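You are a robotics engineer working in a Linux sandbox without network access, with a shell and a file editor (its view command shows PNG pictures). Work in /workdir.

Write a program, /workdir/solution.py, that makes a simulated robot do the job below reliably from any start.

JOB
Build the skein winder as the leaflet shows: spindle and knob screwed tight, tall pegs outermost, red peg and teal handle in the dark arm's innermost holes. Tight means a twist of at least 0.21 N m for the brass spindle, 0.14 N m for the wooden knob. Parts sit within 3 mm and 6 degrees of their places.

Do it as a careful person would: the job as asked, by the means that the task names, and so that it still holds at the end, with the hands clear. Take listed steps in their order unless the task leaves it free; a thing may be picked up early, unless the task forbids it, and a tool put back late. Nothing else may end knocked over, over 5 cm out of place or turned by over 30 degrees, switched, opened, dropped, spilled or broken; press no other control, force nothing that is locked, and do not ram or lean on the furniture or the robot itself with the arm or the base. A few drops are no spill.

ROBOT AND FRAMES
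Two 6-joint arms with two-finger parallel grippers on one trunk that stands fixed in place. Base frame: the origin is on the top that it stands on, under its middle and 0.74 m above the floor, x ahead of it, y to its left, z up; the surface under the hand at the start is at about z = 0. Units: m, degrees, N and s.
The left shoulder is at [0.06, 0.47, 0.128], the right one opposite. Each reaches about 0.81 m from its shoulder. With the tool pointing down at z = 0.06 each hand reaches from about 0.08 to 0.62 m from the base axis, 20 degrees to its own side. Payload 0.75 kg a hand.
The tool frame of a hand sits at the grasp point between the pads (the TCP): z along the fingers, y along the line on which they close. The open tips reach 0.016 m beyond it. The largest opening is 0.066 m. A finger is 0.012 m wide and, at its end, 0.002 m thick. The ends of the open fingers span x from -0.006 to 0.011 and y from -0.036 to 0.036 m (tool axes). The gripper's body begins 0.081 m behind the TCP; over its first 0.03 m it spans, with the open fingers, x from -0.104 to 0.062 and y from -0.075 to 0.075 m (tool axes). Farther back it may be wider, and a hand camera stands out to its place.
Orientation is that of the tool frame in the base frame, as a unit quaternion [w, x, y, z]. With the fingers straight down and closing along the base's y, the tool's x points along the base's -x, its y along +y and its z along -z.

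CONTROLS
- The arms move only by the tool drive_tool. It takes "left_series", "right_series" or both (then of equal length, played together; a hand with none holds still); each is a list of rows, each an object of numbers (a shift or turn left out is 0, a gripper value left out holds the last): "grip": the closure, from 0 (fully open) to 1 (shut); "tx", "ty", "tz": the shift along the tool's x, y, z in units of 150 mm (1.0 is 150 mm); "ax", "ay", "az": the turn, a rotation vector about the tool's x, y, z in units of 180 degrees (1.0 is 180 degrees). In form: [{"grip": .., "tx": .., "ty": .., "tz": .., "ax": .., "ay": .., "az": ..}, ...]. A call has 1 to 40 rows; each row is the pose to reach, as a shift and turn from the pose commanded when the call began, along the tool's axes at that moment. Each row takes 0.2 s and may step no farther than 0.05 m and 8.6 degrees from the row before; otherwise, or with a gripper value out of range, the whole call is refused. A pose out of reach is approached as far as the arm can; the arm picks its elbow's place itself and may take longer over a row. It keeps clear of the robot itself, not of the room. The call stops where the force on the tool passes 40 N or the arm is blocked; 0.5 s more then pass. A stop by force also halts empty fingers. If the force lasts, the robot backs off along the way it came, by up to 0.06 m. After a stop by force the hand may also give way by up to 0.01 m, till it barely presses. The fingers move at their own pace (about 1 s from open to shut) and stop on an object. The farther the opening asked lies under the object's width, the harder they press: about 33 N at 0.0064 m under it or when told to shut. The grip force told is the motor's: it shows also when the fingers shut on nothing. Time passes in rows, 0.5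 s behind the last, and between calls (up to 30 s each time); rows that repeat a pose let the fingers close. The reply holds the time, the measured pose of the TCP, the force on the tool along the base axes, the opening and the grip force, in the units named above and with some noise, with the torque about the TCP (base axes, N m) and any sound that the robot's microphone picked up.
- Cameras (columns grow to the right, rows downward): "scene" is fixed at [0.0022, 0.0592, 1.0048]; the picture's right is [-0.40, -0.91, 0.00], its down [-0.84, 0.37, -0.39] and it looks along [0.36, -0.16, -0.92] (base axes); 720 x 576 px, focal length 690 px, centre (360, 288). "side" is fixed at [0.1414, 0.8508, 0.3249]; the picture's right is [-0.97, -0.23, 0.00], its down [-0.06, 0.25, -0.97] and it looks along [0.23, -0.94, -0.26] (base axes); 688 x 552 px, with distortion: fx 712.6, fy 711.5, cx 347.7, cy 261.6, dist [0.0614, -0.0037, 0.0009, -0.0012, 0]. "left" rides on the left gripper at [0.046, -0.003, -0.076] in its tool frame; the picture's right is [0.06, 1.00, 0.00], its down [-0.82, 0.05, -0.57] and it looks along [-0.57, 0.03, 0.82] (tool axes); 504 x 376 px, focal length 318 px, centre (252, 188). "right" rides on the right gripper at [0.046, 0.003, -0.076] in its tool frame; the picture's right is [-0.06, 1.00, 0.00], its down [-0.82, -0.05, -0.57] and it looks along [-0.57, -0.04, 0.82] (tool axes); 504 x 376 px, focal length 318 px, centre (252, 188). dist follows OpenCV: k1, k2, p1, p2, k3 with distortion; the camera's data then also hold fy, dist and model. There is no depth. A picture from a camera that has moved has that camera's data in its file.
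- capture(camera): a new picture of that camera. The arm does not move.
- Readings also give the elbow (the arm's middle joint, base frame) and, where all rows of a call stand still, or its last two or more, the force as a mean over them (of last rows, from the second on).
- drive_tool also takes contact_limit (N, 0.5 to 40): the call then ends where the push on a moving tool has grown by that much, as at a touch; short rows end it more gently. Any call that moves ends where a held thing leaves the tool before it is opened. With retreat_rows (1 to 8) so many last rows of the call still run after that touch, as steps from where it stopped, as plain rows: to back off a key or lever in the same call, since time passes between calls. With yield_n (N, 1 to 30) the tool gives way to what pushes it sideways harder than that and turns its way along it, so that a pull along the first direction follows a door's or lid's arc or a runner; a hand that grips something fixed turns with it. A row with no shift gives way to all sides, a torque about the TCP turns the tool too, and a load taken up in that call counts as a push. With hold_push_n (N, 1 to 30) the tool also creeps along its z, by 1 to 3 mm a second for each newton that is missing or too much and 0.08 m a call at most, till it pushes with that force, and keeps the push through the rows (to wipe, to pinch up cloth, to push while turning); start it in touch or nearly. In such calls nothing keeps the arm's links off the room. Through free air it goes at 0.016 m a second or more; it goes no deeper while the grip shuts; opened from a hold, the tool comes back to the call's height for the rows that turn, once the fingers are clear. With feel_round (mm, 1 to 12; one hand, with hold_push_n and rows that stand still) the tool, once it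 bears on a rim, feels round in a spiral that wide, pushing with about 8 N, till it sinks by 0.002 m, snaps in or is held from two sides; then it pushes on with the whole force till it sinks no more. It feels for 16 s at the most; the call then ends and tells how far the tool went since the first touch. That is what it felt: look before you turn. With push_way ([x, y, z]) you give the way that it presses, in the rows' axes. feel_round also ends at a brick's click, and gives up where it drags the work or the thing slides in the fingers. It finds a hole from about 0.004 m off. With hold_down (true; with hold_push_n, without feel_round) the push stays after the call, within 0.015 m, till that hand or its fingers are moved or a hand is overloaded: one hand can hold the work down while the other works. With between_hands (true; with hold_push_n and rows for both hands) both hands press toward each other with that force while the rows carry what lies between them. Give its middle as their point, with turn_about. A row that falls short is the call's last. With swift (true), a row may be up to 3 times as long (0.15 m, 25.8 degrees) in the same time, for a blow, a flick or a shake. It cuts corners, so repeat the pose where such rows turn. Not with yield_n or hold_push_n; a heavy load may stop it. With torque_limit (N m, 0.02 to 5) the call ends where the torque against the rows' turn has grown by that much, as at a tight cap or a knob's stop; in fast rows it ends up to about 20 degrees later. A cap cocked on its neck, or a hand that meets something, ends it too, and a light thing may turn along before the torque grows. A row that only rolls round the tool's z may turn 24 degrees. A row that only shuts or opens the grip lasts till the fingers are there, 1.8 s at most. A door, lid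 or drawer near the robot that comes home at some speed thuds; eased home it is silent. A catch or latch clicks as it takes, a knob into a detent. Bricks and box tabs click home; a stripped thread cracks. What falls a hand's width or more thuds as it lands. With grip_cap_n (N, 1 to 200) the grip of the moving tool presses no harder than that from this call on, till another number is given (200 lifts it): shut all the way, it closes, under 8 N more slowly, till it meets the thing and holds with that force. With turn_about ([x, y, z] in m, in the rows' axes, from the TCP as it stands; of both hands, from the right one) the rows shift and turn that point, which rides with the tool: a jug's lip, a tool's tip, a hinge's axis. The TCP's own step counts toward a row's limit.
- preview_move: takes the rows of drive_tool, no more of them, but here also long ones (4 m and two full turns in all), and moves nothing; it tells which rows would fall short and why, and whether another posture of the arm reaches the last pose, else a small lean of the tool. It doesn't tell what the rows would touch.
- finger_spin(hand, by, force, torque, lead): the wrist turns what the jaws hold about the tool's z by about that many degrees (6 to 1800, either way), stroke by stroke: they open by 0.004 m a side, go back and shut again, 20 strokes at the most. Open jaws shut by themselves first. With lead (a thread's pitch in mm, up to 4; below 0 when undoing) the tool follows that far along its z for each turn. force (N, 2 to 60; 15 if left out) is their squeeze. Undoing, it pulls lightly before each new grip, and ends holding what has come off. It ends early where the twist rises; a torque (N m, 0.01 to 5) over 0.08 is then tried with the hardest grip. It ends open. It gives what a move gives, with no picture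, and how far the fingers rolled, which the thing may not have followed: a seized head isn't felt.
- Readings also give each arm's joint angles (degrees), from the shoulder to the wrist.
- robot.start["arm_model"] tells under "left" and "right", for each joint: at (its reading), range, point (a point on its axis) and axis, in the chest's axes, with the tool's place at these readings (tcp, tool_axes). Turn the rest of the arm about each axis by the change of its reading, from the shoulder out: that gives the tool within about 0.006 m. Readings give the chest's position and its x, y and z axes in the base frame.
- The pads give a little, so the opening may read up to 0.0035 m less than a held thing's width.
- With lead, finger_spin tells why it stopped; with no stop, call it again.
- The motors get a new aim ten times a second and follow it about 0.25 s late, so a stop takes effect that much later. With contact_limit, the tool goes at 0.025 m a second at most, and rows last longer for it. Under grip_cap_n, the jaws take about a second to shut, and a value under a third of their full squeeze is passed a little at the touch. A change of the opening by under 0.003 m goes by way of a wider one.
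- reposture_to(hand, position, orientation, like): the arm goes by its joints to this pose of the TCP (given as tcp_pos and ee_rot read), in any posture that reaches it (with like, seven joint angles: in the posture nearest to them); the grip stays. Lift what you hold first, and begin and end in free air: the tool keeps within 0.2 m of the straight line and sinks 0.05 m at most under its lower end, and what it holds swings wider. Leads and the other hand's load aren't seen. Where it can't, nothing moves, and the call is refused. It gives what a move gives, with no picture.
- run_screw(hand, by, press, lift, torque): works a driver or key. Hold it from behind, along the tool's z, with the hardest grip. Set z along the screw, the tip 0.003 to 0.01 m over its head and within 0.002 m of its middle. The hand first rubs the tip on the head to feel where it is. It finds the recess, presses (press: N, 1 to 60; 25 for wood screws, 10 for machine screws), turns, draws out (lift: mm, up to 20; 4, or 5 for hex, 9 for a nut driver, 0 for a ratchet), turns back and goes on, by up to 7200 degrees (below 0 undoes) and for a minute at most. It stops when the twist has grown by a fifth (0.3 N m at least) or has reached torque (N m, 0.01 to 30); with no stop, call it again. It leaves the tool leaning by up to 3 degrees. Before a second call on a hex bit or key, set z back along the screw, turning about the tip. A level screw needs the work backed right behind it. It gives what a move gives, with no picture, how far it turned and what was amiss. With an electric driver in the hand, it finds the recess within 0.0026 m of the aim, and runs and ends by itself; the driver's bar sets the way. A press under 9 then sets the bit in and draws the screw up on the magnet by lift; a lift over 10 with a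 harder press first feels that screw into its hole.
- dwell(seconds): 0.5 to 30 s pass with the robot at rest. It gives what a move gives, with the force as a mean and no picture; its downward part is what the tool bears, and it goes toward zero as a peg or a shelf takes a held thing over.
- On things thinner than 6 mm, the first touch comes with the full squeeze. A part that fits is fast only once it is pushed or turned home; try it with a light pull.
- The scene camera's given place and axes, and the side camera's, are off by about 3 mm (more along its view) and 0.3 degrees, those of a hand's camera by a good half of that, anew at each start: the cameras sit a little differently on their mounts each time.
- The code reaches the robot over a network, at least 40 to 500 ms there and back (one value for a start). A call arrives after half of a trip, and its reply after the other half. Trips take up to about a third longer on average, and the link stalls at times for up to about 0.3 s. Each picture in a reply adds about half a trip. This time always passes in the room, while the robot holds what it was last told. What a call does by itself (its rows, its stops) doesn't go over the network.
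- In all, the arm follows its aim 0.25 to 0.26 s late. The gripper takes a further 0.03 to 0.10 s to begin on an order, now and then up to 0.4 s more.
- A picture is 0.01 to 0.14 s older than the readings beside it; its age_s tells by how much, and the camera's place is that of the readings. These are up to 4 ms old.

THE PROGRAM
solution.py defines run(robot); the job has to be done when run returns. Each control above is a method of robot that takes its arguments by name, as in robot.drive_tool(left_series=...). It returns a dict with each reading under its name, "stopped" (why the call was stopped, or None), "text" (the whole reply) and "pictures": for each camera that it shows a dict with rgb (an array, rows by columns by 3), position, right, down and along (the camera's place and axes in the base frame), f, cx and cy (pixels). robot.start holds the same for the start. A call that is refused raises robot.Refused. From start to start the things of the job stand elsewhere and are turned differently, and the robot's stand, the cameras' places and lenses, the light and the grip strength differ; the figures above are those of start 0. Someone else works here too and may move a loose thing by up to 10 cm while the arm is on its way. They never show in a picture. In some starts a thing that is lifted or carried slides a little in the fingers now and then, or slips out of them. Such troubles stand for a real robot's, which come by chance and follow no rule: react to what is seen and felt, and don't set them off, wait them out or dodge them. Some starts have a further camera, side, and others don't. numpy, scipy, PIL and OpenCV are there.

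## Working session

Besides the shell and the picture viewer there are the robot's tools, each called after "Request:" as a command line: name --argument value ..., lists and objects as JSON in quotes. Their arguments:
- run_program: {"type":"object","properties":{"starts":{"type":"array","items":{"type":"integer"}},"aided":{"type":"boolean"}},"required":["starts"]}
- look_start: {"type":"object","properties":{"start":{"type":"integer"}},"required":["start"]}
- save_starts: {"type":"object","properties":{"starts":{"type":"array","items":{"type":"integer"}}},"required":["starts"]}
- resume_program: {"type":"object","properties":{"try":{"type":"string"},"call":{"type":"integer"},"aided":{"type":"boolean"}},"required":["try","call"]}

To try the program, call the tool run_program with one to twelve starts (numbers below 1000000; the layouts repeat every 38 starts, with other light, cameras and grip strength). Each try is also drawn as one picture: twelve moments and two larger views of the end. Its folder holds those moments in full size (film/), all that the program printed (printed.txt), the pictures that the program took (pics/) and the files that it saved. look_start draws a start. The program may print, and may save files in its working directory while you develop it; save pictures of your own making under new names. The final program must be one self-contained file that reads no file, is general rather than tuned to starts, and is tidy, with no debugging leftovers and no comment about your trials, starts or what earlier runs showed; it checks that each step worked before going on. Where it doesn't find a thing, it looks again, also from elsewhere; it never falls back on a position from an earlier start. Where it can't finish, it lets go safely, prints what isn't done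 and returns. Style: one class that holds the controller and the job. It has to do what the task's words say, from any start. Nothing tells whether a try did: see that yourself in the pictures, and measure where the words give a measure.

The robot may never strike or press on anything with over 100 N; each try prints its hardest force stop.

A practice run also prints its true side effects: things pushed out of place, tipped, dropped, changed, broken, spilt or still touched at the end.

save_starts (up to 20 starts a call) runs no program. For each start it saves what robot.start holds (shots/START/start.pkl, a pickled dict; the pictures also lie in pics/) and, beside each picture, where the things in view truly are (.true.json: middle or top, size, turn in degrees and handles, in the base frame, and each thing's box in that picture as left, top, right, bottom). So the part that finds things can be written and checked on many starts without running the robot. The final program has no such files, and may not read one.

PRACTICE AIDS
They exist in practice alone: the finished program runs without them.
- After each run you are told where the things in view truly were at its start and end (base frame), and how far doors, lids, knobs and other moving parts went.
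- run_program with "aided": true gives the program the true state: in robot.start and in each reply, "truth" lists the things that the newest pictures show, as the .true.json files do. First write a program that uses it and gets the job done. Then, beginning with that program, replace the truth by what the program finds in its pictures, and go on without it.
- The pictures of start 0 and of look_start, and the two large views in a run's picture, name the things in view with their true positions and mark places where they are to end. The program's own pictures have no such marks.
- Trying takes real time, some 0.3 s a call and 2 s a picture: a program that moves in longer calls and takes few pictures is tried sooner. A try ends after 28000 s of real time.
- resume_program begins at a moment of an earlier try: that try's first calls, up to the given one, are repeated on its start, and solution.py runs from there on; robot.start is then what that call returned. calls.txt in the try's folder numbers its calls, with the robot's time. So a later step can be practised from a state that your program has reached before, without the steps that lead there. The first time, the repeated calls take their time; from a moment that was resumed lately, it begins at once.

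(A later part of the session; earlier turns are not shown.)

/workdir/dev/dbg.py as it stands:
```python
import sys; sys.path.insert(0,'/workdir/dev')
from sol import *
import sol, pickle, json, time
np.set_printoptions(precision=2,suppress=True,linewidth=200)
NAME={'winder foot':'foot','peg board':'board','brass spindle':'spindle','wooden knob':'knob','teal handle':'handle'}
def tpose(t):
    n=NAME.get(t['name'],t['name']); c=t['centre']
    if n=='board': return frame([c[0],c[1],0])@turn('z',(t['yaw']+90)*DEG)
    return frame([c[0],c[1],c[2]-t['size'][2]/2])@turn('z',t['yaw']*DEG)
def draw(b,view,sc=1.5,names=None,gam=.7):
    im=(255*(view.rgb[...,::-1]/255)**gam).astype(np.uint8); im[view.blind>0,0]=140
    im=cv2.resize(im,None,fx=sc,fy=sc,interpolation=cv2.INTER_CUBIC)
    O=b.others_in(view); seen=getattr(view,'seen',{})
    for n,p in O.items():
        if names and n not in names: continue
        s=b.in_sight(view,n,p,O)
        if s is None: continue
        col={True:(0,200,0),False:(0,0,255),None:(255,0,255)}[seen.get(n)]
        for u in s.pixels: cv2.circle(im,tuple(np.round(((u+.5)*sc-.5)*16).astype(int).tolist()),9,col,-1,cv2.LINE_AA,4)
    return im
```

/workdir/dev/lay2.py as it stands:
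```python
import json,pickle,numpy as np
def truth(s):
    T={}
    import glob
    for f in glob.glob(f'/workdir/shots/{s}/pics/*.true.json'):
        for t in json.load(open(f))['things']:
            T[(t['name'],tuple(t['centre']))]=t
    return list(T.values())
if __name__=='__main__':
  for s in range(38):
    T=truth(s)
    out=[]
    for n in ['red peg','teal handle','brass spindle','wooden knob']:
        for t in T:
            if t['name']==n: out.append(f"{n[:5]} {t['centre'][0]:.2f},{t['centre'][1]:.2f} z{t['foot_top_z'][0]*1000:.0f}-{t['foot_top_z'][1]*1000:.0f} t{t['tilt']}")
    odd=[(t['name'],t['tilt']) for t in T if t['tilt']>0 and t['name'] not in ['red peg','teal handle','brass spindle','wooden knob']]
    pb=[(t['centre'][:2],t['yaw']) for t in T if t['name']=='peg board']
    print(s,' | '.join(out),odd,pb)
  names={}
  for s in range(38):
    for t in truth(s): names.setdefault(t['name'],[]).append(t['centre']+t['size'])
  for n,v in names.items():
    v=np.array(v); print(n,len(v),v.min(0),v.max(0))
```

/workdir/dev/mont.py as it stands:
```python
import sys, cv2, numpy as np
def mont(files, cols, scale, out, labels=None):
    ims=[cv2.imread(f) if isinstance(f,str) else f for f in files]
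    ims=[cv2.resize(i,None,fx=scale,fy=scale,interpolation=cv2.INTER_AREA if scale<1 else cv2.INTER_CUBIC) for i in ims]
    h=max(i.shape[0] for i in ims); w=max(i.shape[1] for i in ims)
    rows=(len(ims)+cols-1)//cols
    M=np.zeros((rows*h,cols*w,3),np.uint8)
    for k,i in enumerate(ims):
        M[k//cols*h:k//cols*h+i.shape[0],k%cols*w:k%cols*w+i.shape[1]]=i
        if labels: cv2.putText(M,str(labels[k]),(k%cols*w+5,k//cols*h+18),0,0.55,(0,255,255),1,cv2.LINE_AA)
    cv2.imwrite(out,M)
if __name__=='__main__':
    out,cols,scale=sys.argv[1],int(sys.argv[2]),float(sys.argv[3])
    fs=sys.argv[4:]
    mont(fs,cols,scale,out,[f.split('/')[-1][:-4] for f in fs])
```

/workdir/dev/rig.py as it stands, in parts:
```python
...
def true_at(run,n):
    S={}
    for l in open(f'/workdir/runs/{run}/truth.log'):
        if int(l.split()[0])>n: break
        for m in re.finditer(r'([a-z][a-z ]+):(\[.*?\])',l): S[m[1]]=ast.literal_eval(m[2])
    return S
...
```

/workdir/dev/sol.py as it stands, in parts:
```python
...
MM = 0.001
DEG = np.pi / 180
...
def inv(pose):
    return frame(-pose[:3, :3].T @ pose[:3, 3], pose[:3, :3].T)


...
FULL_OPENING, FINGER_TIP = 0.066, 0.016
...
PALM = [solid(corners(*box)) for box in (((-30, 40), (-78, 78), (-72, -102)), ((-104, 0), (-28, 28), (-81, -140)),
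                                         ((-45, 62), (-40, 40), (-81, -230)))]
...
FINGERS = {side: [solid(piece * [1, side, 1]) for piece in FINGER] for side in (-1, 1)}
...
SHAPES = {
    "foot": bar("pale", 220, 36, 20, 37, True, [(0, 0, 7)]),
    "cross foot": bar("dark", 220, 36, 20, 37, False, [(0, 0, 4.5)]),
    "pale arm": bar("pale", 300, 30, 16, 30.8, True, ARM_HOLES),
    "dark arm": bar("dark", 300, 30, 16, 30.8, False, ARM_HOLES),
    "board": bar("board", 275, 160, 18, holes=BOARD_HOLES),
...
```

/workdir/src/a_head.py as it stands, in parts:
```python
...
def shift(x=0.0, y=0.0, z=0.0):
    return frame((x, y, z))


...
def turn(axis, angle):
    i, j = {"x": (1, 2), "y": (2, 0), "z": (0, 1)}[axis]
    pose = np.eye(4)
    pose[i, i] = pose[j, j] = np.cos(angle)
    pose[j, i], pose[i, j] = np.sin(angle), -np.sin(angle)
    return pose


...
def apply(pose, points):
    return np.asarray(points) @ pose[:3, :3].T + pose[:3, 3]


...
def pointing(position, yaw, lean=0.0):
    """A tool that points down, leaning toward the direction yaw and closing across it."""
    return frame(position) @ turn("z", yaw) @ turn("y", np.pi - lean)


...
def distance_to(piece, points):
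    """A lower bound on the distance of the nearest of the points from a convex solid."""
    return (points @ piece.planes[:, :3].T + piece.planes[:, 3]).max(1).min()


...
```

```bash
cd /workdir/dev; cat > t20.py <<'E'
from dbg import *
pegs=np.vstack([SHAPES['tall peg 1'].cloud+[x,y,.050] for x,y in ((.135,0),(-.135,0),(0,.135),(0,-.135))])
knob=SHAPES['knob'].cloud+[0,0,.065]
bars=np.vstack([SHAPES['pale arm'].cloud+[0,0,.045],apply(turn('z',np.pi/2),SHAPES['pale arm'].cloud)+[0,0,.045]])
def room(T,P,fing=True):
    L=apply(inv(T),P); r=[distance_to(p,L) for p in PALM]
    if fing: r+=[distance_to(p,L-[0,s*.001,0]) for s in FINGERS for p in FINGERS[s]]
    return min(r)
for lean in (0,15,30,45,60,70):
  for r in (.06,.075,.085,.095,.105):
    out=[]
    for az in range(0,181,15):
        # hand body lies toward azimuth az from the tip
        T=pointing((r,0,.061),az*DEG+np.pi,lean*DEG)@shift(z=-FINGER_TIP)
        assert lean==0 or T[:2,2]@[np.cos(az*DEG),np.sin(az*DEG)]<0
        a=min(room(T,pegs),room(T,knob),room(T,bars,False))
        up=min(room(shift(z=h)@T,pegs) for h in np.arange(0,.13,.01))
        ax=min(room(T@shift(z=-h),pegs) for h in np.arange(0,.2,.01))
        out.append('%3.0f/%3.0f/%3.0f'%(a/MM,up/MM,ax/MM))
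    print(lean,'%3.0f'%(r/MM),' '.join(out[3:10]))
print(T[:3,:3].round(2))
E
python3 t20.py
```

```text
0  60   6/  6/  6  -0/ -0/ -0  -0/ -0/ -0  -0/ -0/ -0  -0/ -0/ -0   3/  3/  3   9/  9/  9
0  75  -0/ -0/ -0  -2/ -2/ -2  -0/ -0/ -0  -0/ -0/ -0  -0/ -0/ -0  -2/ -2/ -2   5/  5/  5
0  85  -2/ -2/ -2  -7/ -7/ -7  -6/ -6/ -6  -5/ -5/ -5  -6/ -6/ -6  -7/ -8/ -8  -2/ -2/ -2
0  95  -7/ -9/ -9 -12/-13/-13 -12/-13/-13 -12/-13/-13 -12/-13/-13 -12/-13/-13  -7/ -9/ -9
0 105 -12/-13/-13 -12/-13/-13 -12/-13/-13 -12/-13/-13 -12/-13/-13 -12/-13/-13 -12/-13/-13
15  60 -11/-11/-11  -8/ -8/ -8  -3/ -3/ -3   2/  2/  2   7/  7/  7  17/ 17/ 17  16/ 24/ 24
15  75  -9/ -9/ -9  -6/ -6/ -6  -2/ -2/ -2   2/  2/  2   5/  3/  5  10/  9/ 10  22/ 19/ 22
15  85 -11/-13/-13 -10/-11/-11  -6/ -6/ -6  -5/ -5/ -5  -2/ -2/ -2   7/  5/  7  15/ 14/ 15
15  95 -13/-13/-13 -13/-13/-13 -13/-13/-13 -11/-11/-11  -6/ -7/ -6   3/  2/  3   8/  7/  8
15 105 -13/-13/-13 -13/-13/-13 -13/-13/-13 -11/-13/-13  -8/ -9/ -8  -1/ -3/ -1   4/  2/  4
30  60 -15/-15/-15  -9/ -9/ -9  -0/ -0/ -0  10/ 10/ 10  16/ 16/ 16  17/ 17/ 17   9/ 10/ 10
30  75 -12/-13/-12  -6/ -6/ -6   2/  2/  2   8/  7/  8  13/ 11/ 13  19/ 21/ 23  12/ 18/ 18
30  85 -12/-13/-13 -10/-11/-11  -4/ -5/ -4   4/  2/  4  11/  9/ 11  18/ 17/ 18  12/ 24/ 24
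30  95 -12/-13/-12 -13/-13/-13  -7/ -8/ -7   2/  0/  2  10/  8/ 10  15/ 13/ 15  15/ 18/ 20
30 105 -13/-13/-13 -11/-13/-11  -5/ -6/ -5   2/  0/  2   6/  5/  6  10/  9/ 10  13/ 11/ 13
45  60 -14/-14/-14  -3/ -3/ -3   8/  6/  6  11/ 11/-10 -22/-22/-22 -23/-23/-23   4/  4/ -8
45  75 -11/-13/-11  -1/ -3/ -1   6/  4/  6  14/ 12/ -8 -11/-11/-11 -18/-18/-18  -7/ -7/ -7
45  85 -11/-12/-11  -4/ -6/ -4   4/  2/  4  13/ 11/ -2  -2/ -2/ -2 -15/-15/-15 -12/-12/-12
45  95  -7/ -9/ -7  -1/ -3/ -1   6/  4/  6  13/ 11/  8   8/  8/  4 -11/-11/-11 -12/-12/-12
45 105  -7/ -8/ -7  -1/ -3/ -1   5/  2/  5   9/  8/  9  12/ 11/  6  -8/ -8/ -8  -8/ -8/ -8
60  60   0/ -2/  0  12/ 10/ 12   7/  6/  6   5/  4/-15 -26/-26/-26 -33/-33/-33  -3/  4/-15
60  75  -5/ -7/ -5   5/  2/  5   9/ 14/ 14   5/  4/-10 -11/-11/-15 -40/-40/-40  -7/ -7/-15
60  85  -0/ -3/ -0   9/  6/  9  15/ 15/ 15   7/  5/ -2  -2/ -2/-15 -40/-40/-40 -14/-14/-15
60  95   0/ -2/  0   8/  6/  8  15/ 13/ 15   8/ 10/  8   7/  8/-15 -34/-34/-34 -21/-21/-21
60 105  -2/ -5/ -2   4/  3/  4   9/  7/  9  12/ 11/ 13   7/ 13/-15 -25/-25/-25 -28/-28/-28
70  60   0/ -2/  0  12/ 10/ 12  -3/  6/  7  -5/  1/-15 -24/-26/-24 -31/-33/-31 -19/  4/-15
70  75   1/ -2/  1  10/  8/ 10   9/ 20/ 21  -5/  1/-10 -13/-11/-15 -39/-40/-39 -18/ -7/-15
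70  85   4/  4/  4  14/ 12/ 14  16/ 23/ 23  -5/  4/ -0  -9/ -2/-15 -40/-40/-40 -18/-14/-15
70  95   3/  1/  3  10/  9/ 10  17/ 16/ 17   2/ 10/  8  -6/  8/-15 -32/-34/-32 -21/-21/-21
70 105  -1/ -2/ -1   5/  4/  5  11/  9/ 11  12/ 13/ 15  -5/ 15/-15 -25/-25/-25 -26/-28/-26
[[-0.34  0.    0.94]
 [ 0.    1.   -0.  ]
 [-0.94  0.   -0.34]]
```

```bash
cd /workdir/dev; ./sm 040_start24 690 | cut -c1-600; grep LOOK ../runs/040_start24/log.txt | tail -3 | cut -c1-200; ls ../runs/040_start24/*.pkl; cd ../runs/040_start8; grep LOOK log.txt | awk '$1>=410 && $1<=1056' | cut -c1-140 | sed -n '1,12p;36,52p'; python3 /workdir/dev/mont.py /tmp/m.png 3 0.62 o_0422_left.jpg o_0468_left.jpg o_0536_left.jpg o_1004_left.jpg o_1015_left.jpg $(ls ../040_start24/o_*right.jpg | tail -1)
```

```text
== /workdir/runs/040_start24/
690 released -0.1 -0.1 z0.4 r-1 -1 -0 P-7 | 690 DONE dark arm t=1072 | 
690 PART second washer r 0 z15 g16 c1.1  | 716 H -0.2 1.3 z21.1 r0 -0 -0 P1 | 734 S 1.3 1.3 z3.8 r-0 0 0 P8 | 737 L 1.4 1.1 z3.9 r-0 0 0 P2 | 748 S 0.3 0.8 z3.6 r-0 0 0 P9 | 750 L 0.2 0.1 z3.7 r-0 0 0 P2 | 751 S 0.4 0.5 z3.6 r-0 0 0 P10 | 756 L 0.7 0.3 z3.8 r0 -0 -0 P-1 | 759 S 0.6 0.7 z3.9 r0 -0 0 P10 | 764 L 0.9 0.4 z3.8 r0 -0 -0 P2 | 776 S -0.3 -0.1 z3.7 r0 -1 0 P12 | 780 L -0.3 -0.5 z3.4 r0 -1 0 P1 | 784 released 0.1 0.0 z0.1 r0 -1 0 P-6 | 784 DONE second washer t=1201 | 
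786 PART knob r 0 z18 g16 c2.3  | 788 SETBACK the knob is not where it was  | 
795 PART knob r 48 z17 g16 c5.5 REST | 798 SETBACK the knob is not where it was  | 
809 PART knob r 48 z17 g16 c5.6 REST | 811 SETBACK the knob is not where it was  | 
845 PART knob r 84 z11 g16 c4.8 REST | 848 SETBACK the knob is not where it was  | 
880 PART knob r 48 z18 g16 c7.4 REST | 884 SETBACK the knob is not where it was  | 917 SETBACK the knob cannot be picked up  | 924 SETBACK the knob cannot be picked up  | 930 SETBACK the knob cannot be picked up  | 
924 LOOK right [-0.4 -0.7  0.3] bod:0.79/0/c8 knb!:0.24/69/c5 ta1:0.74/4/c10 ta4:0.87/2/c10 pam?:0.83/1/c4 ta3:0.95/1/c4
927 LOOK scene [0.1 0.1 0. ] dam:0.81/1/c9 pam:0.93/0/c10 bod:0.88/1/c10 fot:0.81/1/c9 crt:0.73/2/c9 ta3:0.78/2/c10 ta2:0.65/0/c10 ta1:0.63/1/c10 hae:0.87/1/c9 ser:0.88/2/c10 ta4:0.74/1/c10 reg:0.85/2
930 LOOK right [-0.3 -0.1  0.3] bod:0.78/0/c8 knb!:0.26/42/c3 ta1:0.69/3/c10 ta4:0.80/2/c10 pam?:0.81/2/c4 ta3:0.96/1/c4
../runs/040_start24/state_cross_foot.pkl
../runs/040_start24/state_dark_arm.pkl
../runs/040_start24/state_first_washer.pkl
../runs/040_start24/state_foot.pkl
../runs/040_start24/state_pale_arm.pkl
../runs/040_start24/state_second_washer.pkl
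../runs/040_start24/state_spindle.pkl
419 LOOK left [-0.1 -0.2  0.3] pam:0.87/1/c7 dam:0.95/2/c4
420 LOOK scene [-0.2 -0.1 -0.1] bod:0.90/2/c10 dam:0.89/2/c9 crt:0.72/4/c10 fot:0.94/2/c10 pam:0.92/0/c9 ta2:0.68/3/c10 ta1:0.54/2/c10 ta3:0
422 LOOK left [-0.2 -0.   0.2] pam:0.79/0/c4 fot?:0.43/16/c8 bod:0.79/1/c10 ta2:0.90/0/c10
424 LOOK left [-0.  -0.2  0.3] pam:0.79/0/c4 fot:0.50/6/c8 bod:0.57/6/c10 crt?:0.29/71/c2 ta2:0.97/1/c10
468 LOOK left [-0.3 -0.2  0.5] pam:0.80/1/c4 fot:0.62/6/c7 bod:0.64/4/c10 crt?:0.17/46/c2
473 LOOK left [ 0.2 -0.2  0.5] pam:0.78/0/c4 fot:0.57/7/c8 bod:0.74/2/c10 crt?:0.24/28/c5 ta2:0.98/1/c4
475 LOOK left [-0.1  0.1  0.4] pam:0.78/0/c4 fot:0.62/6/c7 bod:0.65/0/c10 crt?:0.24/46/c4 ta2:0.96/1/c4
503 LOOK left [-0.   0.1  0.6] pam:0.80/1/c4 fot:0.71/4/c8 bod:0.77/3/c10 crt?:0.24/23/c6
507 LOOK left [ 0.  -0.   0.7] pam:0.77/0/c4 fot:0.55/6/c8 bod:0.57/3/c10 crt?:0.23/29/c3 ta2:0.93/1/c4
509 LOOK left [-0.1 -0.2  0.6] pam:0.79/0/c4 fot:0.65/4/c7 bod:0.65/1/c10 crt?:0.21/15/c2 ta2:0.97/1/c4
536 LOOK left [ 0.1 -0.4  0.4] pam:0.81/0/c4 fot:0.74/3/c8 bod:0.65/1/c10 crt?:0.27/14/c3
539 LOOK left [ 0.  -0.   0.7] pam:0.79/0/c4 fot:0.62/5/c8 bod:0.71/1/c10 crt?:0.33/20/c5 ta2:0.97/1/c4
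880 LOOK left [ 0.  -0.2  0.5] pam:0.78/2/c4 fot:0.55/5/c6 bod:0.72/1/c10 crt?:0.23/8/c2 ta2?:0.52/76/c4
882 LOOK left [-0.1 -0.3  0.8] pam:0.80/2/c4 fot:0.68/4/c8 bod:0.59/1/c10 crt?:0.28/4/c9
907 LOOK left [-0.3 -0.3  0.6] pam:0.80/2/c4 fot:0.74/2/c8 bod:0.61/4/c10 crt?:0.33/4/c5
911 LOOK left [ 0.2 -0.3  0.7] pam:0.78/2/c4 fot:0.64/4/c7 bod:0.60/1/c10 crt?:0.19/5/c1 ta2:0.90/1/c4
913 LOOK left [0.  0.1 0.3] pam:0.79/2/c4 fot:0.62/5/c8 bod:0.62/3/c10 crt?:0.81/1/c2 ta2?:0.48/99/c4
951 LOOK left [-0.1 -0.2  0.4] pam:0.80/2/c4 fot:0.65/6/c8 bod:0.64/2/c10 crt?:0.23/5/c2
956 LOOK left [-0.3  0.1  0.5] pam:0.79/2/c4 fot:0.53/5/c7 bod:0.60/4/c10 crt?:0.34/3/c4 ta2:0.92/1/c4
958 LOOK left [-0.1  0.1  0.4] pam:0.80/2/c4 fot:0.65/4/c8 bod:0.59/1/c10 crt?:0.25/3/c4 ta2:0.93/1/c4
1004 LOOK left [-0.2  0.2  0.5] pam:0.80/2/c4 fot:0.69/5/c7 bod:0.62/3/c10 crt?:0.23/5/c3
1008 LOOK scene [-0.2 -0.  -0.2] dam:0.92/2/c9 bod:0.89/1/c10 crt:0.74/3/c9 fot:0.94/3/c10 ta2:0.73/1/c10 ta3:0.77/1/c10 ta1:0.54/2/c10 ta4:
1009 LOOK scene [-0.2  0.1 -0.2] dam:0.92/1/c9 bod:0.89/1/c10 fot:0.94/2/c10 crt:0.74/3/c10 ta2:0.72/3/c10 ta3:0.79/1/c10 ta4:0.80/1/c10 fir
1013 LOOK left [-0.5 -0.2  0.6] pam:0.73/3/c3 fot:0.59/4/c9 bod:0.72/1/c10 ta2?:0.58/121/c4
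1015 LOOK left [-0.2 -0.1  0.3] pam:0.78/2/c4 fot:0.59/4/c6 bod:0.59/4/c10 crt?:0.88/1/c7
1042 LOOK left [-0.2 -0.2  0.4] pam:0.81/2/c4 fot:0.77/1/c10 bod:0.48/2/c10 spe:1.06/6/c4 crt?:0.66/2/c8
1055 LOOK left [ 0.1 -0.   0. ] pam:0.88/598/c4 spe:0.87/2/c4 fot:0.88/1/c9 crt:0.98/2/c7 bod?:0.65/2/c10
```

View /tmp/m.png

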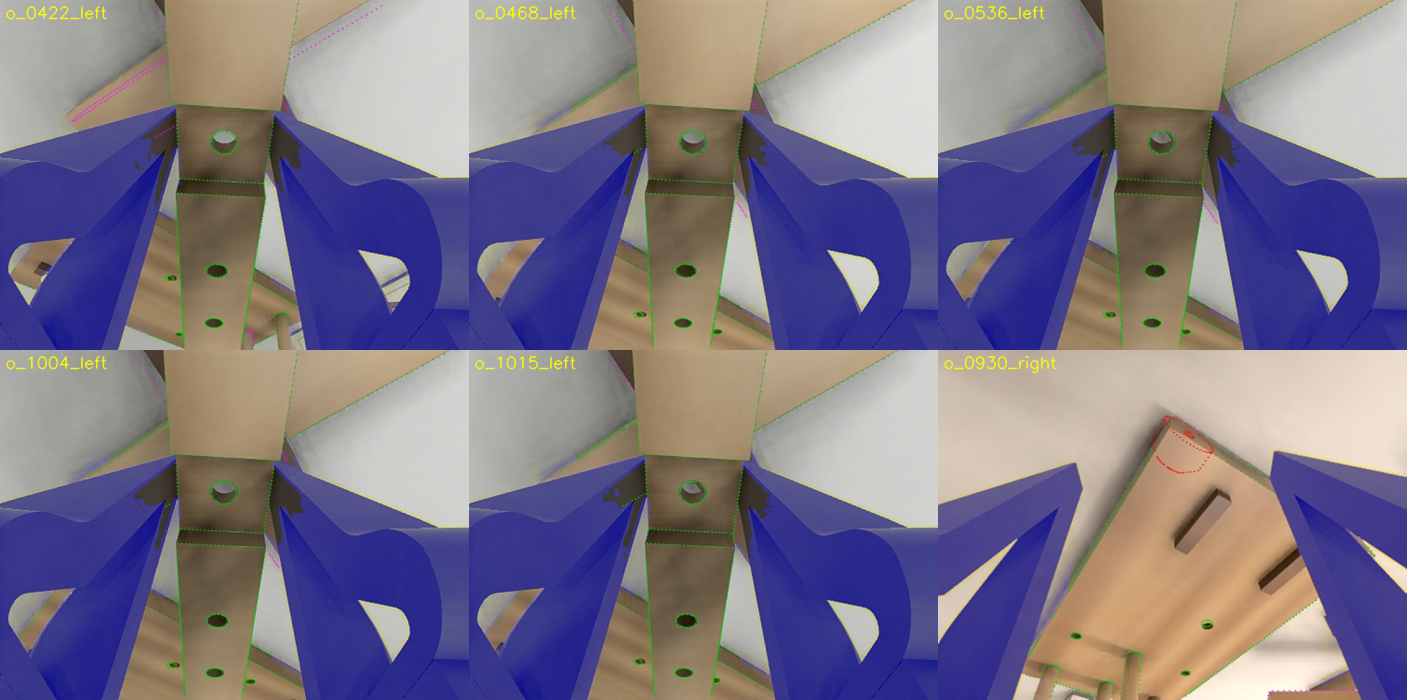

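```bash
cd /workdir/runs/040_start24; grep LOOK log.txt | awk '$1>=784' | grep -o -E '^[0-9]+ LOOK [a-z]+|knb[!?]?:[^ ]+' | paste -sd' ' | sed 's/LOOK//g'; python3 /workdir/dev/mont.py /tmp/m.png 2 0.9 o_0793_scene.jpg o_0788_right.jpg 2>/dev/null || ls o_07[89]*; grep -E '^7[89]' truth.log | grep -o -E '^[0-9]+|knob:\[[^]]*\]' | paste -sd' '
cd /workdir/runs; for d in 040_*; do echo -n "$d: "; awk '/PART/{if(n)printf "%s%d ",n,c; n=substr($3,1,2) substr($4,1,1); c=0} / sunk /{c++} END{print n c}' $d/log.txt; done | cut -c1-170
```

```text
784  right 786  right knb:0.86/4/c10 788  right knb!:0.00/0/c0 792  scene 795  right knb!:0.17/72/c8 798  right knb!:0.22/61/c8 802  scene 804  left 809  right knb!:0.14/49/c9 811  right knb!:0.08/8/c9 814  scene 817  left 819  left 822  left 825  left 828  left 830  left 835  right 837  right 840  right 845  right knb!:0.00/2/c6 848  right knb!:0.21/250/c7 852  scene 855  left 858  left 860  left 862  left 865  left 868  left 873  right 875  right 880  right knb!:0.13/115/c8 884  right knb!:0.07/4/c3 888  scene 891  left 894  left 897  left 900  left 904  left 907  left 911  right 913  right 917  right knb!:0.23/47/c5 921  scene knb:0.47/15/c4 924  right knb!:0.24/69/c5 927  scene knb:0.48/13/c4 930  right knb!:0.26/42/c3
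o_0780_right.jpg
o_0784_right.jpg
o_0786_right.jpg
o_0788_right.jpg
o_0792_scene.jpg
o_0795_right.jpg
o_0798_right.jpg
782 785 787 knob:[(656, -299, 10, -67.0, 0)] 788 knob:[(678, -290, 10, -64.0, 1)] 789 knob:[(678, -290, 10, -64.0, 0)]
040_start0: knl1 fol1 crf2 spr1 fiw2 paa1 daa2 sew4 knl1 tap1 tap1 tap1 tap1 rep0 rep1
040_start10: for1 crf1 spr1 fiw1 har1 paa1 daa1 sew1 knr1 tap11 tap0 tap0 tap1 tap0 tap0 tap1 tap0 tap1 tap1 tap0 tap0 tap1
040_start14: for1 crf2 spl1 fiw2 paa0 paa2 paa1 paa2 paa2 daa1 sew2 knr1 knr2 tap1 tap1 tap1 tap1 rep1 har1 tap0 tap0 tap0 tap0 tap0 tap0 tap0 tap0
040_start19: knr1 har1 fol1 crf1 spr1 fiw2 paa1 daa1 sew5 knr1 tap5 tap0 tap0 tap1 tap0 tap0 tap1 tap1 tap0 tap1 tap0 tap0 tap1
040_start2: har1 fol1 crf1 spr1 fiw2 paa2 daa1 sew2 knr1 knl1 knl1 knl1 tap1 tap0 tap4 tap1 tap1 rep1 har1
040_start22: knl1 fol1 crf8 spr1 fiw3 paa1 daa1 sew2 knl1 tap1 tap2 tap1 tap1 rep2 har1 tap0 tap1 tap1 tap0 tap0 tap0 tap0 tap0
040_start24: rep1 for1 crf1 spr2 fiw1 paa2 daa8 sew5 knr0 knr0 knr0 knr0 knr0
040_start27: rep1 fol1 crf2 spl5
040_start3: knr1 har1 for1 crf1 spr1 fiw2 paa1 daa1 sew7 knr1 tap1 tap1 tap1 tap1 rep2 hal3
040_start5: for1 crf0 crf2 spr1 fiw2 paa1 daa2 sew6 knr1 knr1 tap1 tap1 tap1 tap6 rep1 rep1 har1
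040_start7: rep1 for1 crf2 spr1 spr1 fiw1 paa1 daa6 sew2 knr1 tap1 tap1 tap1 tap1 rep1 har1 tap0 tap0 tap1 tap1 tap1
040_start8: rep1 for1 crf1 spl1 fiw1 paa14 paa2 daa1 sew1 knr0 knr1 knr1 tap2 tap1 tap1 tap1 rep1 har3 tap1 tap0 tap1 tap1
```

```bash
cd /workdir/runs/040_start24; python3 /workdir/dev/mont.py /tmp/m.png 2 0.9 o_0792_scene.jpg o_0788_right.jpg; cd /workdir/dev; W=70 ./sm 040_start14 | grep -E 'PART pale' | sed 's/ r-\?[0-9]* -\?[0-9]* -\?[0-9]*//g' | cut -c1-520; W=70 ./sm 040_start22 | grep -E 'PART cross' | sed -E 's/\| [0-9]+ /|/g' | cut -c1-800;  W=70 ./sm 040_start24 | grep -E 'PART dark' | sed -E 's/\| [0-9]+ /|/g' | cut -c1-800; W=70 ./sm 040_start7 | grep -E 'PART dark' | sed -E 's/\| [0-9]+ /|/g' | cut -c1-700
```

```text
357 PART pale arm l 0 z18 g16 c0.4  | 362 SETBACK the pale arm is not where it was  | 
366 PART pale arm l 0 z18 g16 c0.3  | 383 H -4.0 2.0 z30.8 P-7 | 395 S 0.3 0.1 z27.4 P6 | 397 L 0.2 3.6 z27.6 P-0 | 402 H -1.1 3.3 z38.4 P-1 | 434 S 1.1 0.8 z27.2 P6 | 436 L 1.2 0.3 z27.3 P2 | 443 SETBACK the winder cannot be L  | 
447 PART pale arm l held c0.2 REST | 452 H 0.2 0.7 z10.0 P1 | 461 S -0.1 -0.3 z-0.1 P6 | 465 released 0.1 -0.6 z0.0 P-8 | 
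465 PART pale arm l 0 z18 g16 c1.3  | 483 H -9.0 -1.1 z32.4 P-6 | 499 S 1.3 -0.2 z26.7 P9 | 501 L 0.2 -0.4 z26.5 P1 | 507 H -5.5 0.5 z30.8 P-7 | 542 S -0.4 0.5 z26.8 P8 | 545 L -0.5 0.3 z26.2 P2 | 551 SETBACK the winder cannot be L  | 
555 PART pale arm l held c0.1  | 562 H 2.0 -5.1 z39.6 P-7 | 617 S 0.4 -0.3 z18.5 P5 | 619 L 1.1 -0.6 z18.7 P1 | 629 S -0.5 -0.5 z-0.1 P7 | 633 L 0.5 -0.1 z-0.8 P2 | 638 released 0.0 -0.1 z-0.6 P-8 | 638 DONE pale arm t=846 | 
118 PART cross foot r -15 z21 g16 c1.4  |H -0.5 -0.5 z27.6 r-0 0 0 P-1 |S 1.0 -0.1 z0.8 r-0 -0 -0 P9 |L -0.1 0.3 z3.8 r-0 -2 -0 P2 |S -0.0 0.2 z4.1 r-1 -2 -0 P9 |L -0.5 0.4 z3.7 r-0 -2 -0 P0 |S -0.4 0.3 z3.6 r-0 -2 -0 P9 |L -0.5 0.6 z3.8 r-0 -2 -0 P-0 |S -0.4 0.3 z3.6 r-0 -2 -0 P11 |L -0.6 0.5 z3.8 r-0 -2 -0 P1 |S -0.0 0.2 z3.7 r-0 -2 0 P12 |L -0.5 0.3 z3.7 r-0 -2 0 P1 |H -1.8 -0.9 z31.3 r-0 0 0 P-7 |S -2.6 0.4 z11.7 r0 -0 0 P12 |L -1.5 0.5 z17.2 r1 -9 0 P-0 |H -0.7 -0.4 z30.3 r0 0 -0 P-7 |S -0.0 0.2 z20.1 r-0 -0 -0 P11 |L 1.3 0.6 z20.4 r0 -2 -0 P2 |H -1.0 0.3 z29.7 r0 0 0 P-8 |S -0.2 -1.2 z0.6 r-0 -0 0 P11 |L -0.6 0.2 z1.5 r-0 -1 0 P2 |released -0.5 0.3 z0.2 r-0 -1 0 P-6 |DONE cross foot t=481 | 
506 PART dark arm l 0 z19 g16 c1.0  |H -0.8 0.2 z31.5 r0 1 0 P-0 |S -0.5 1.0 z6.9 r-0 1 0 P7 |L -0.4 1.2 z11.1 r-1 9 -3 P1 |S -0.1 0.4 z8.5 r-0 9 0 P9 |L 0.0 0.1 z9.0 r0 9 1 P1 |S 0.1 0.4 z8.7 r0 9 -0 P8 |L 0.0 -0.1 z9.0 r1 9 1 P2 |S 0.0 0.6 z8.7 r1 9 -0 P8 |L 0.1 -0.2 z8.8 r1 9 0 P3 |S -0.4 -0.6 z7.5 r1 9 1 P14 |L -0.0 -0.2 z6.9 r1 9 0 P2 |H -0.0 0.6 z28.0 r0 0 -0 P-7 |S 0.6 0.2 z1.3 r-1 0 -0 P12 |L -0.3 0.0 z4.8 r-2 6 -0 P2 |S -0.4 -0.0 z4.3 r-2 6 1 P12 |L 0.2 -0.1 z3.6 r-1 5 -0 P1 |S -0.1 0.3 z1.1 r-1 5 0 P11 |L 0.0 -0.1 z0.9 r-0 3 -0 P0 |released -0.1 -0.1 z0.4 r-1 -1 -0 P-7 |DONE dark arm t=1072 | 
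488 PART dark arm l 0 z19 g16 c2.1  |H 0.0 0.8 z31.4 r-1 -1 -0 P0 |S -0.4 -0.2 z4.0 r-0 -1 -0 P6 |L -0.7 0.2 z10.8 r-0 10 1 P3 |S -0.6 -0.1 z11.0 r-0 10 -1 P11 |L -1.0 0.1 z10.9 r-1 10 1 P2 |S -1.0 -0.6 z11.1 r-1 11 -1 P7 |L -1.1 -0.0 z11.0 r-1 10 1 P-0 |S -0.2 -1.6 z10.9 r-1 11 -0 P10 |L -1.3 -0.3 z10.8 r-1 10 1 P1 |S 6.6 0.5 z11.0 r-1 10 -1 P10 |L -1.5 -0.2 z11.0 r-1 10 1 P-0 |H 1.8 -1.5 z34.7 r-1 -0 0 P-1 |S 0.9 0.1 z-1.1 r2 -1 -1 P12 |L 0.5 0.3 z-0.4 r1 -0 0 P2 |released 0.5 -0.1 z-0.2 r-0 -2 0 P-0 |DONE dark arm t=962 | 
```

View /tmp/m.png

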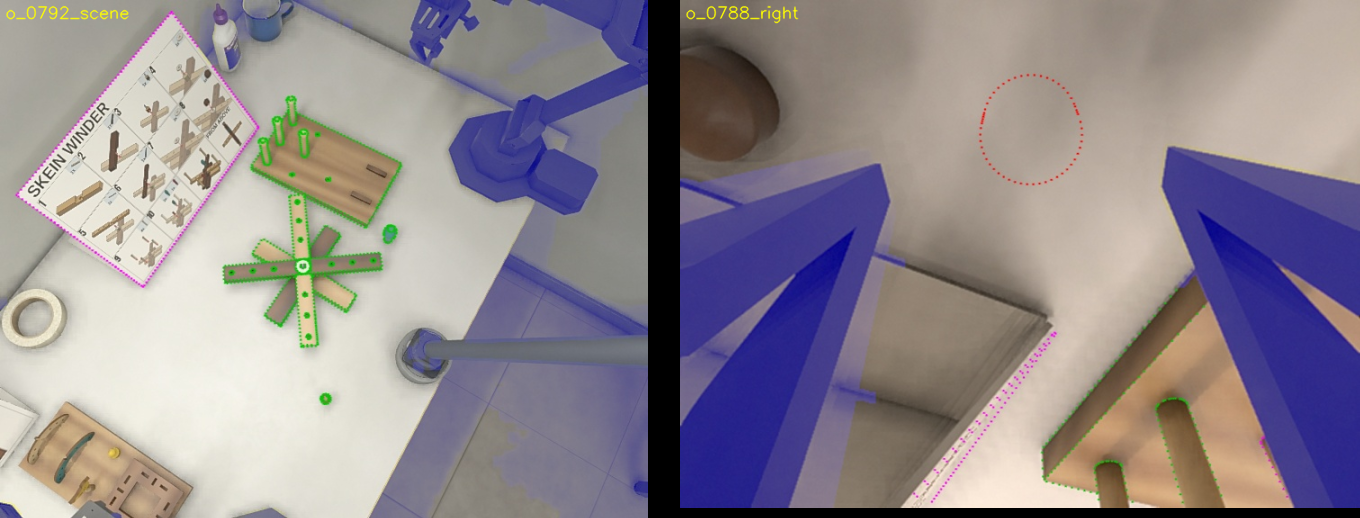

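```bash
cd /workdir/dev; cat > fin.py <<'E'
import sys; from rig import *
def report(run,n=99999):
    S=true_at(run,n); c=np.array(S['brass spindle'][0][:2]); out=[]; ok=True
    for k,r0,z0 in (('tall peg',135,99),('red peg',55,74),('teal handle',55,83)):
        for p in S[k]:
            r=np.hypot(*(np.array(p[:2])-c))-r0
            if abs(r)<20 and p[2]>60: out.append('%s r%+.0f z%+d t%d'%(k[0].upper() if k[1]=='a' else k[:3],r,p[2]-z0,p[4]))
            else: out.append(k[:3]+' OUT')
    return ' | '.join(out)+'  arm t%d'%S['pale arm'][0][4]
if __name__=='__main__':
  for run in sys.argv[1:]:
    run=run.split('/')[-1]; print(run,report(run))
E
python3 fin.py 040_start{2,3,5,7,8,14}; python3 - <<'E'
from fin import *
for run in ('040_start2','040_start3'):
    for l in open(f'/workdir/runs/{run}/log.txt'):
        if 'DONE' in l and ('peg' in l or 'handle' in l): print(run,l.split('t=')[0].strip(),report(run,int(l.split()[0])))
E
grep -E '^1(2[5-9]|3|4)[0-9]+ ' ../runs/040_start3/truth.log | grep -o -E '^[0-9]+|\((49|50)[0-9], (8|9|10)[0-9]?[0-9]?, [0-9]+, [-0-9.]+, [0-9]+\)' | paste -sd' ' | sed -E 's/([0-9]+ )+([0-9]+ \()/\2/g' | cut -c1-1500
```

```text
040_start2 T r+2 z+3 t6 | T r-0 z+1 t8 | T r-1 z+0 t1 | T r+0 z+1 t0 | red r-1 z+1 t4 | tea r+1 z+0 t0  arm t0
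040_start3 T r+1 z+0 t0 | T r-8 z+3 t10 | T r+1 z+0 t0 | T r+0 z+0 t0 | red r+0 z+0 t0 | tea r-0 z+0 t0  arm t0
040_start5 T r+1 z+0 t0 | T r-1 z+0 t0 | T r-0 z+0 t0 | T r+1 z+0 t0 | red r+0 z+0 t0 | tea r-1 z+0 t0  arm t0
040_start7 T r+1 z+1 t0 | T r-0 z+0 t0 | T r+1 z+0 t0 | T r-0 z+1 t0 | red r+0 z+0 t0 | tea r-1 z+0 t0  arm t0
040_start8 T r+0 z+1 t0 | T r+0 z+0 t0 | T r+0 z+1 t0 | T r-1 z+0 t0 | red r+0 z+0 t0 | tea r+0 z+0 t0  arm t0
040_start14 T r+0 z+0 t0 | T r-0 z+0 t0 | T r-0 z+0 t0 | tal OUT | red r+0 z+0 t0 | tea r-0 z+0 t0  arm t0
040_start2 913 DONE tall peg 1 tal OUT | tal OUT | tal OUT | T r-0 z+0 t0 | red OUT | tea OUT  arm t0
040_start2 1041 DONE tall peg 2 T r+0 z+0 t0 | tal OUT | tal OUT | T r+1 z+0 t0 | red OUT | tea OUT  arm t0
040_start2 1109 DONE tall peg 3 T r-1 z+0 t0 | T r-0 z+0 t0 | tal OUT | T r-0 z+0 t0 | red OUT | tea OUT  arm t0
040_start2 1189 DONE tall peg 4 T r+0 z+0 t0 | T r-1 z+0 t0 | T r-1 z+0 t0 | T r+6 z+4 t11 | red OUT | tea OUT  arm t0
040_start2 1281 DONE red peg T r-1 z+0 t0 | T r+0 z+0 t0 | T r-1 z+0 t0 | T r+0 z+0 t0 | red r-1 z+0 t0 | tea OUT  arm t0
040_start2 1366 DONE handle T r-1 z+1 t0 | T r+1 z+0 t0 | T r-1 z+0 t0 | T r+1 z+0 t0 | red r-1 z+0 t0 | tea r+1 z+0 t0  arm t0
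040_start3 998 DONE tall peg 1 tal OUT | tal OUT | tal OUT | T r+1 z-1 t0 | red OUT | tea OUT  arm t0
040_start3 1070 DONE tall peg 2 T r+1 z+0 t1 | tal OUT | tal OUT | T r+1 z-1 t1 | red OUT | tea OUT  arm t1
040_start3 1134 DONE tall peg 3 T r+0 z+0 t0 | T r-0 z+0 t0 | tal OUT | T r+5 z+1 t8 | red OUT | tea OUT  arm t0
040_start3 1220 DONE tall peg 4 T r+1 z+0 t0 | T r+0 z+0 t0 | T r+0 z+1 t0 | T r-1 z+0 t0 | red OUT | tea OUT  arm t0
040_start3 1319 DONE red peg T r+0 z+0 t0 | T r-0 z+1 t1 | T r+1 z+0 t0 | T r-1 z+1 t0 | red r+0 z+0 t0 | tea OUT  arm t0
040_start3 1477 DONE handle T r-3 z+1 t3 | T r-7 z+3 t10 | T r-0 z+1 t0 | T r+0 z+0 t0 | red r+0 z+0 t0 | tea r+0 z+0 t0  arm t0
1478 (498, 90, 102, -6.0, 10)
```

```bash
cd /workdir/runs; for r in "14 1425 1470" "7 1365 1392" "10 1287 1310" "22 1415 1436" "8 2014 2036"; do set -- $r; echo -n "$1: "; grep LOOK 040_start$1/log.txt | awk -v a=$2 -v b=$3 '$1>=a && $1<=b' | grep -o -E '^[0-9]+ LOOK [a-z]|ta[12][!?]?:[^ ]+' | paste -sd' ' | sed 's/LOOK //g' | cut -c1-500; done; python3 /workdir/dev/mont.py /tmp/m.png 3 0.62 040_start14/o_1433_*.jpg 040_start14/o_1437_*.jpg 040_start7/o_1373_*.jpg 040_start7/o_1375_*.jpg 040_start10/o_1292_*.jpg 040_start22/o_1428_*.jpg
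```

```text
14: 1425 s ta2:0.84/3/c10 ta1!:0.43/343/c9 1428 l ta1!:0.35/35/c8 ta2:0.86/1/c10 1433 r ta1!:0.29/139/c10 1437 r ta1!:0.11/242/c9 1442 s ta2:0.84/1/c10 1445 r ta1!:0.46/50/c9 1447 r ta1!:0.29/21/c9 ta2:0.76/24/c10 1451 s ta2:0.84/0/c10 1454 r ta1!:0.29/170/c10 1458 r ta1!:0.12/260/c9 1463 s ta2:0.84/0/c10 1466 r ta1!:0.16/122/c10 1468 r ta1!:0.18/75/c7 ta2:0.72/7/c10
7: 1366 s ta2:0.85/3/c10 ta1!:0.32/11/c9 1368 l ta1!:0.41/653/c9 1373 r ta1!:0.32/286/c6 ta2:0.89/2/c10 1375 r ta1!:0.32/350/c5 1379 s ta2:0.84/2/c10 1382 r ta1!:0.15/91/c9 1384 r ta1!:0.16/94/c10 1388 s ta2:0.87/1/c10 1390 l ta1:0.80/2/c10 1392 l ta1:0.88/1124/c10
10: 1292 r ta2!:0.08/17/c0 1296 s ta1:0.63/1/c10 1299 r ta2:0.82/1/c10 1301 r ta2!:0.14/469/c0 1305 s ta1:0.70/4/c10 1308 r ta2!:0.15/245/c0 1310 r ta2:0.83/2/c10
22: 1417 l ta2!:0.15/889/c3 1423 l ta1:0.64/1/c10 ta2!:0.35/44/c8 1428 r ta1!:0.32/21/c7 ta2!:0.16/12/c8 1431 s ta2:0.55/1/c10 1434 l ta1:0.65/2/c10 ta2!:0.34/38/c8
8: 2020 l ta1!:0.29/14/c10 2023 s ta2:0.82/1/c10 2026 l ta1:0.62/2/c10 2029 l ta1!:0.43/90/c10 2033 s ta2:0.83/1/c10 2036 l ta1:0.65/1/c10 ta2:0.67/3/c10
```

View /tmp/m.png

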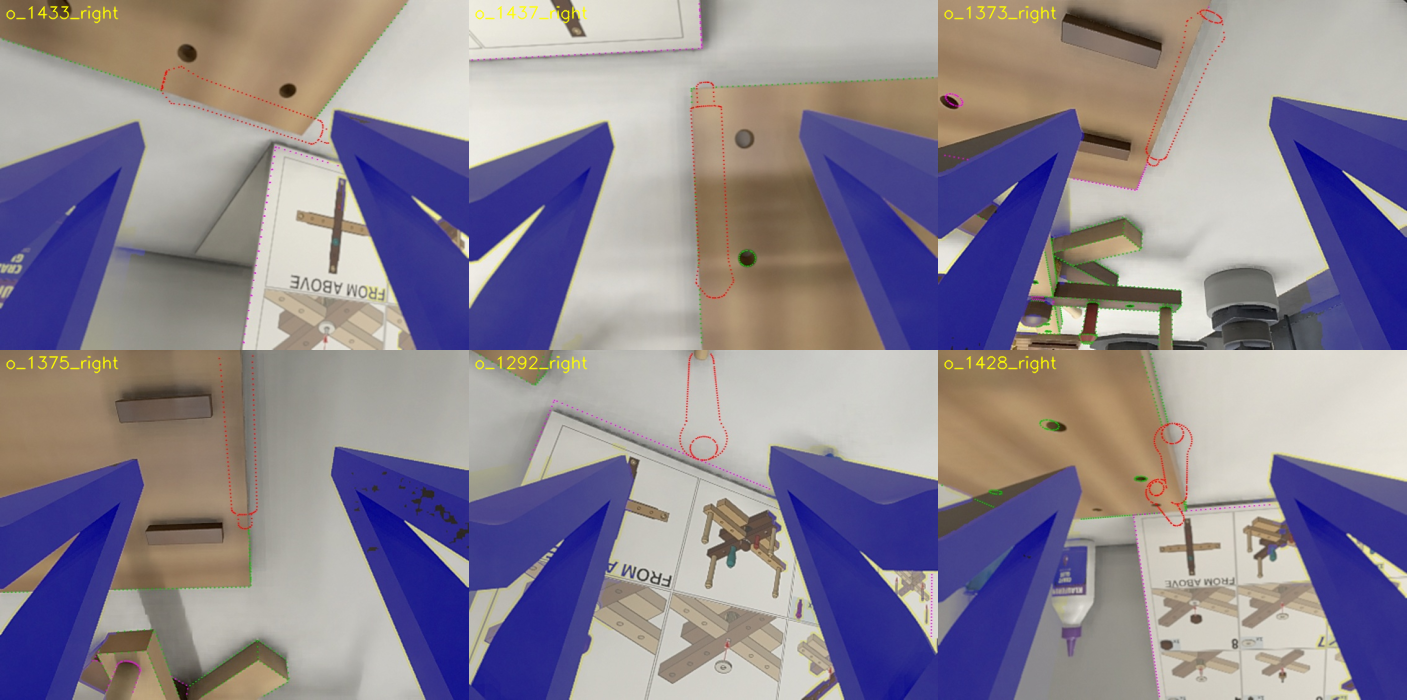

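```bash
cd /workdir; cp -r src dev/src_bak4; cat dev/ed.py; cat dev/t10.py; cat dev/t17.py
```

```text
def sub(f,a,b,c=1):
    f='/workdir/src/'+f; s=open(f).read(); assert s.count(a)>=1,(f,a); open(f,'w').write(s.replace(a,b,c))
def between(f,a,b,new):
    f='/workdir/src/'+f; s=open(f).read(); i=s.index(a); j=s.index(b,i) if b else len(s); open(f,'w').write(s[:i]+new+s[j:])
# planner feasibility on all layouts
from dbg import *
from lay2 import truth
from t6 import layout
def setup(st):
    class R: start=pickle.load(open(f'../shots/{st}/start.pkl','rb'))
    b=WinderBuilder(R); v=b.view_of('scene',R.start['pictures']['scene']); b.find_all(v); b.map_clutter(v)
    P=layout(st); T={NAME.get(t['name'],t['name']):t for t in truth(st)}
    if not b.known('board'):
        b.add('board',None,P['board'],spread(1,1)); b.stock_board(v)
    for n in BARS+SMALL_PARTS:
        if n not in P: continue
        t=T[n]
        if n in BARS or t['tilt']==0: b.add(n,None,shift(z=max(t['foot_top_z'][0],0))@P[n] if n in SMALL_PARTS else P[n],spread(1,1)); b.nodes[n].lost=False
        elif t['tilt']==180: b.add(n,None,P[n]@SHAPES[n].rests[1],spread(1,1))
    b.clutter=b.clutter[(b.clutter[:,0]>.45)|(b.clutter[:,1]>.35)]
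    for h in HANDS: b.arms[h].opening=.066
    return b
def lean(g): return int(round(np.arccos(np.clip(-g[2,2],-1,1))/DEG*np.sign(-g[2,0]+1e-9)))
if __name__=='__main__':
  for st in [int(a) for a in sys.argv[1:]] or range(38):
    b=setup(st); out=[]; t0=time.time()
    miss=[n for n in SHAPES if not b.known(n)]
    if set(miss)-{'leaflet'}: print(st,'missing',miss); continue
    b.steps[0].place=b.choose_site()
    D=lambda p: f'{p.hand[0]}{lean(p.grasp)}{"n" if p.opening<2*SHAPES[n].side+.01 else ""}/{p.cost:.1f}' if p.cost<99 else 'NONE'
    for s in b.steps:
        n=s.part
        if n=='pale arm': s.place=b.choose_heading()
        def aside(o):
            m=b.resting_step(o)
            if not m: out.append(o.part+':STUCK'); return False
            p=b.plan_pick(m); out.append(f'{o.part[:2]+o.part[-1]}:{"up" if m.place[2,2]>.9 else "lay"}_{D(p)}@{m.place[0,3]*100:.0f},{m.place[1,3]*100:.0f}')
            if p.cost<99: b.add(o.part,None,m.place,spread(1,1))
            return p.cost<99
        b.set_aside=aside; b.examine=lambda n:None
        if n in BARS: b.make_room(s)
        for k in range(3):
            p=b.plan_pick(s)
            if p.cost<99 and not (n in PEGS and b.pose(n)[2,2]<.7) or not aside(s): break
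        if p.cost>2.3: out.append(f'{n[:2]+n[-1]}:{D(p)}')
        if n in PEGS[1:] and p.cost<99:
            b.add(n,p.hand+' tool',inv(p.grasp),spread(1,1)); q=b.plan_press(OTHER[p.hand],s)
            if not q or q[5]<.05: out.append(f'{n[:2]+n[-1]}:press'+(f'{q[5]*1000:.0f}' if q else 'NONE'))
        b.add(n,s.on,s.place,spread(.3,.3)); b.built.append(n)
        if n=='knob': b.add('pale arm','spindle',b.steps[4].place@turn('z',-20*DEG),spread(.3,.3)); b.share_out_holes()
    if out or miss: print(st,miss or '',(b.pose('foot')[:2,3]*100).round(),round(heading(b.pose('pale arm')[:3,0])/DEG)%180,' '.join(out),'%.0fs'%(time.time()-t0),flush=True)
# steadying feasibility over headings
from t10 import *
for st in [int(a) for a in sys.argv[1:]]:
  for hd in (0,30,60,90,120,150):
    b=setup(st); b.steps[0].place=b.choose_site(); out=[]; t0=time.time()
    for s in b.steps:
        n=s.part
        if n=='pale arm': s.place=shift(z=.041)@turn('z',hd*DEG-heading(b.pose('spindle')[:3,0]))
        if n in PEGS[1:]:
            p=b.plan_pick(s)
            if p.cost<99:
                b.add(n,p.hand+' tool',inv(p.grasp),spread(1,1))
                q=b.plan_press(OTHER[p.hand],s)
                out.append(f"{p.hand[0]}{lean(p.grasp)}/{p.cost:.1f}:"+(f"{q[1][0]}{q[2][0]*1000:.0f} l{np.arccos(-q[3][2,2])/DEG:.0f} g{q[5]*1000:.0f} c{q[0]:.1f}" if q else 'NONE'))
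            else: out.append('nopick')
        b.add(n,s.on,s.place,spread(.3,.3)); b.built.append(n)
        if n=="knob": b.share_out_holes()
    print(st,(b.pose('foot')[:2,3]*1000).round(),hd,' | '.join(out),'%.0fs'%(time.time()-t0),flush=True)
```

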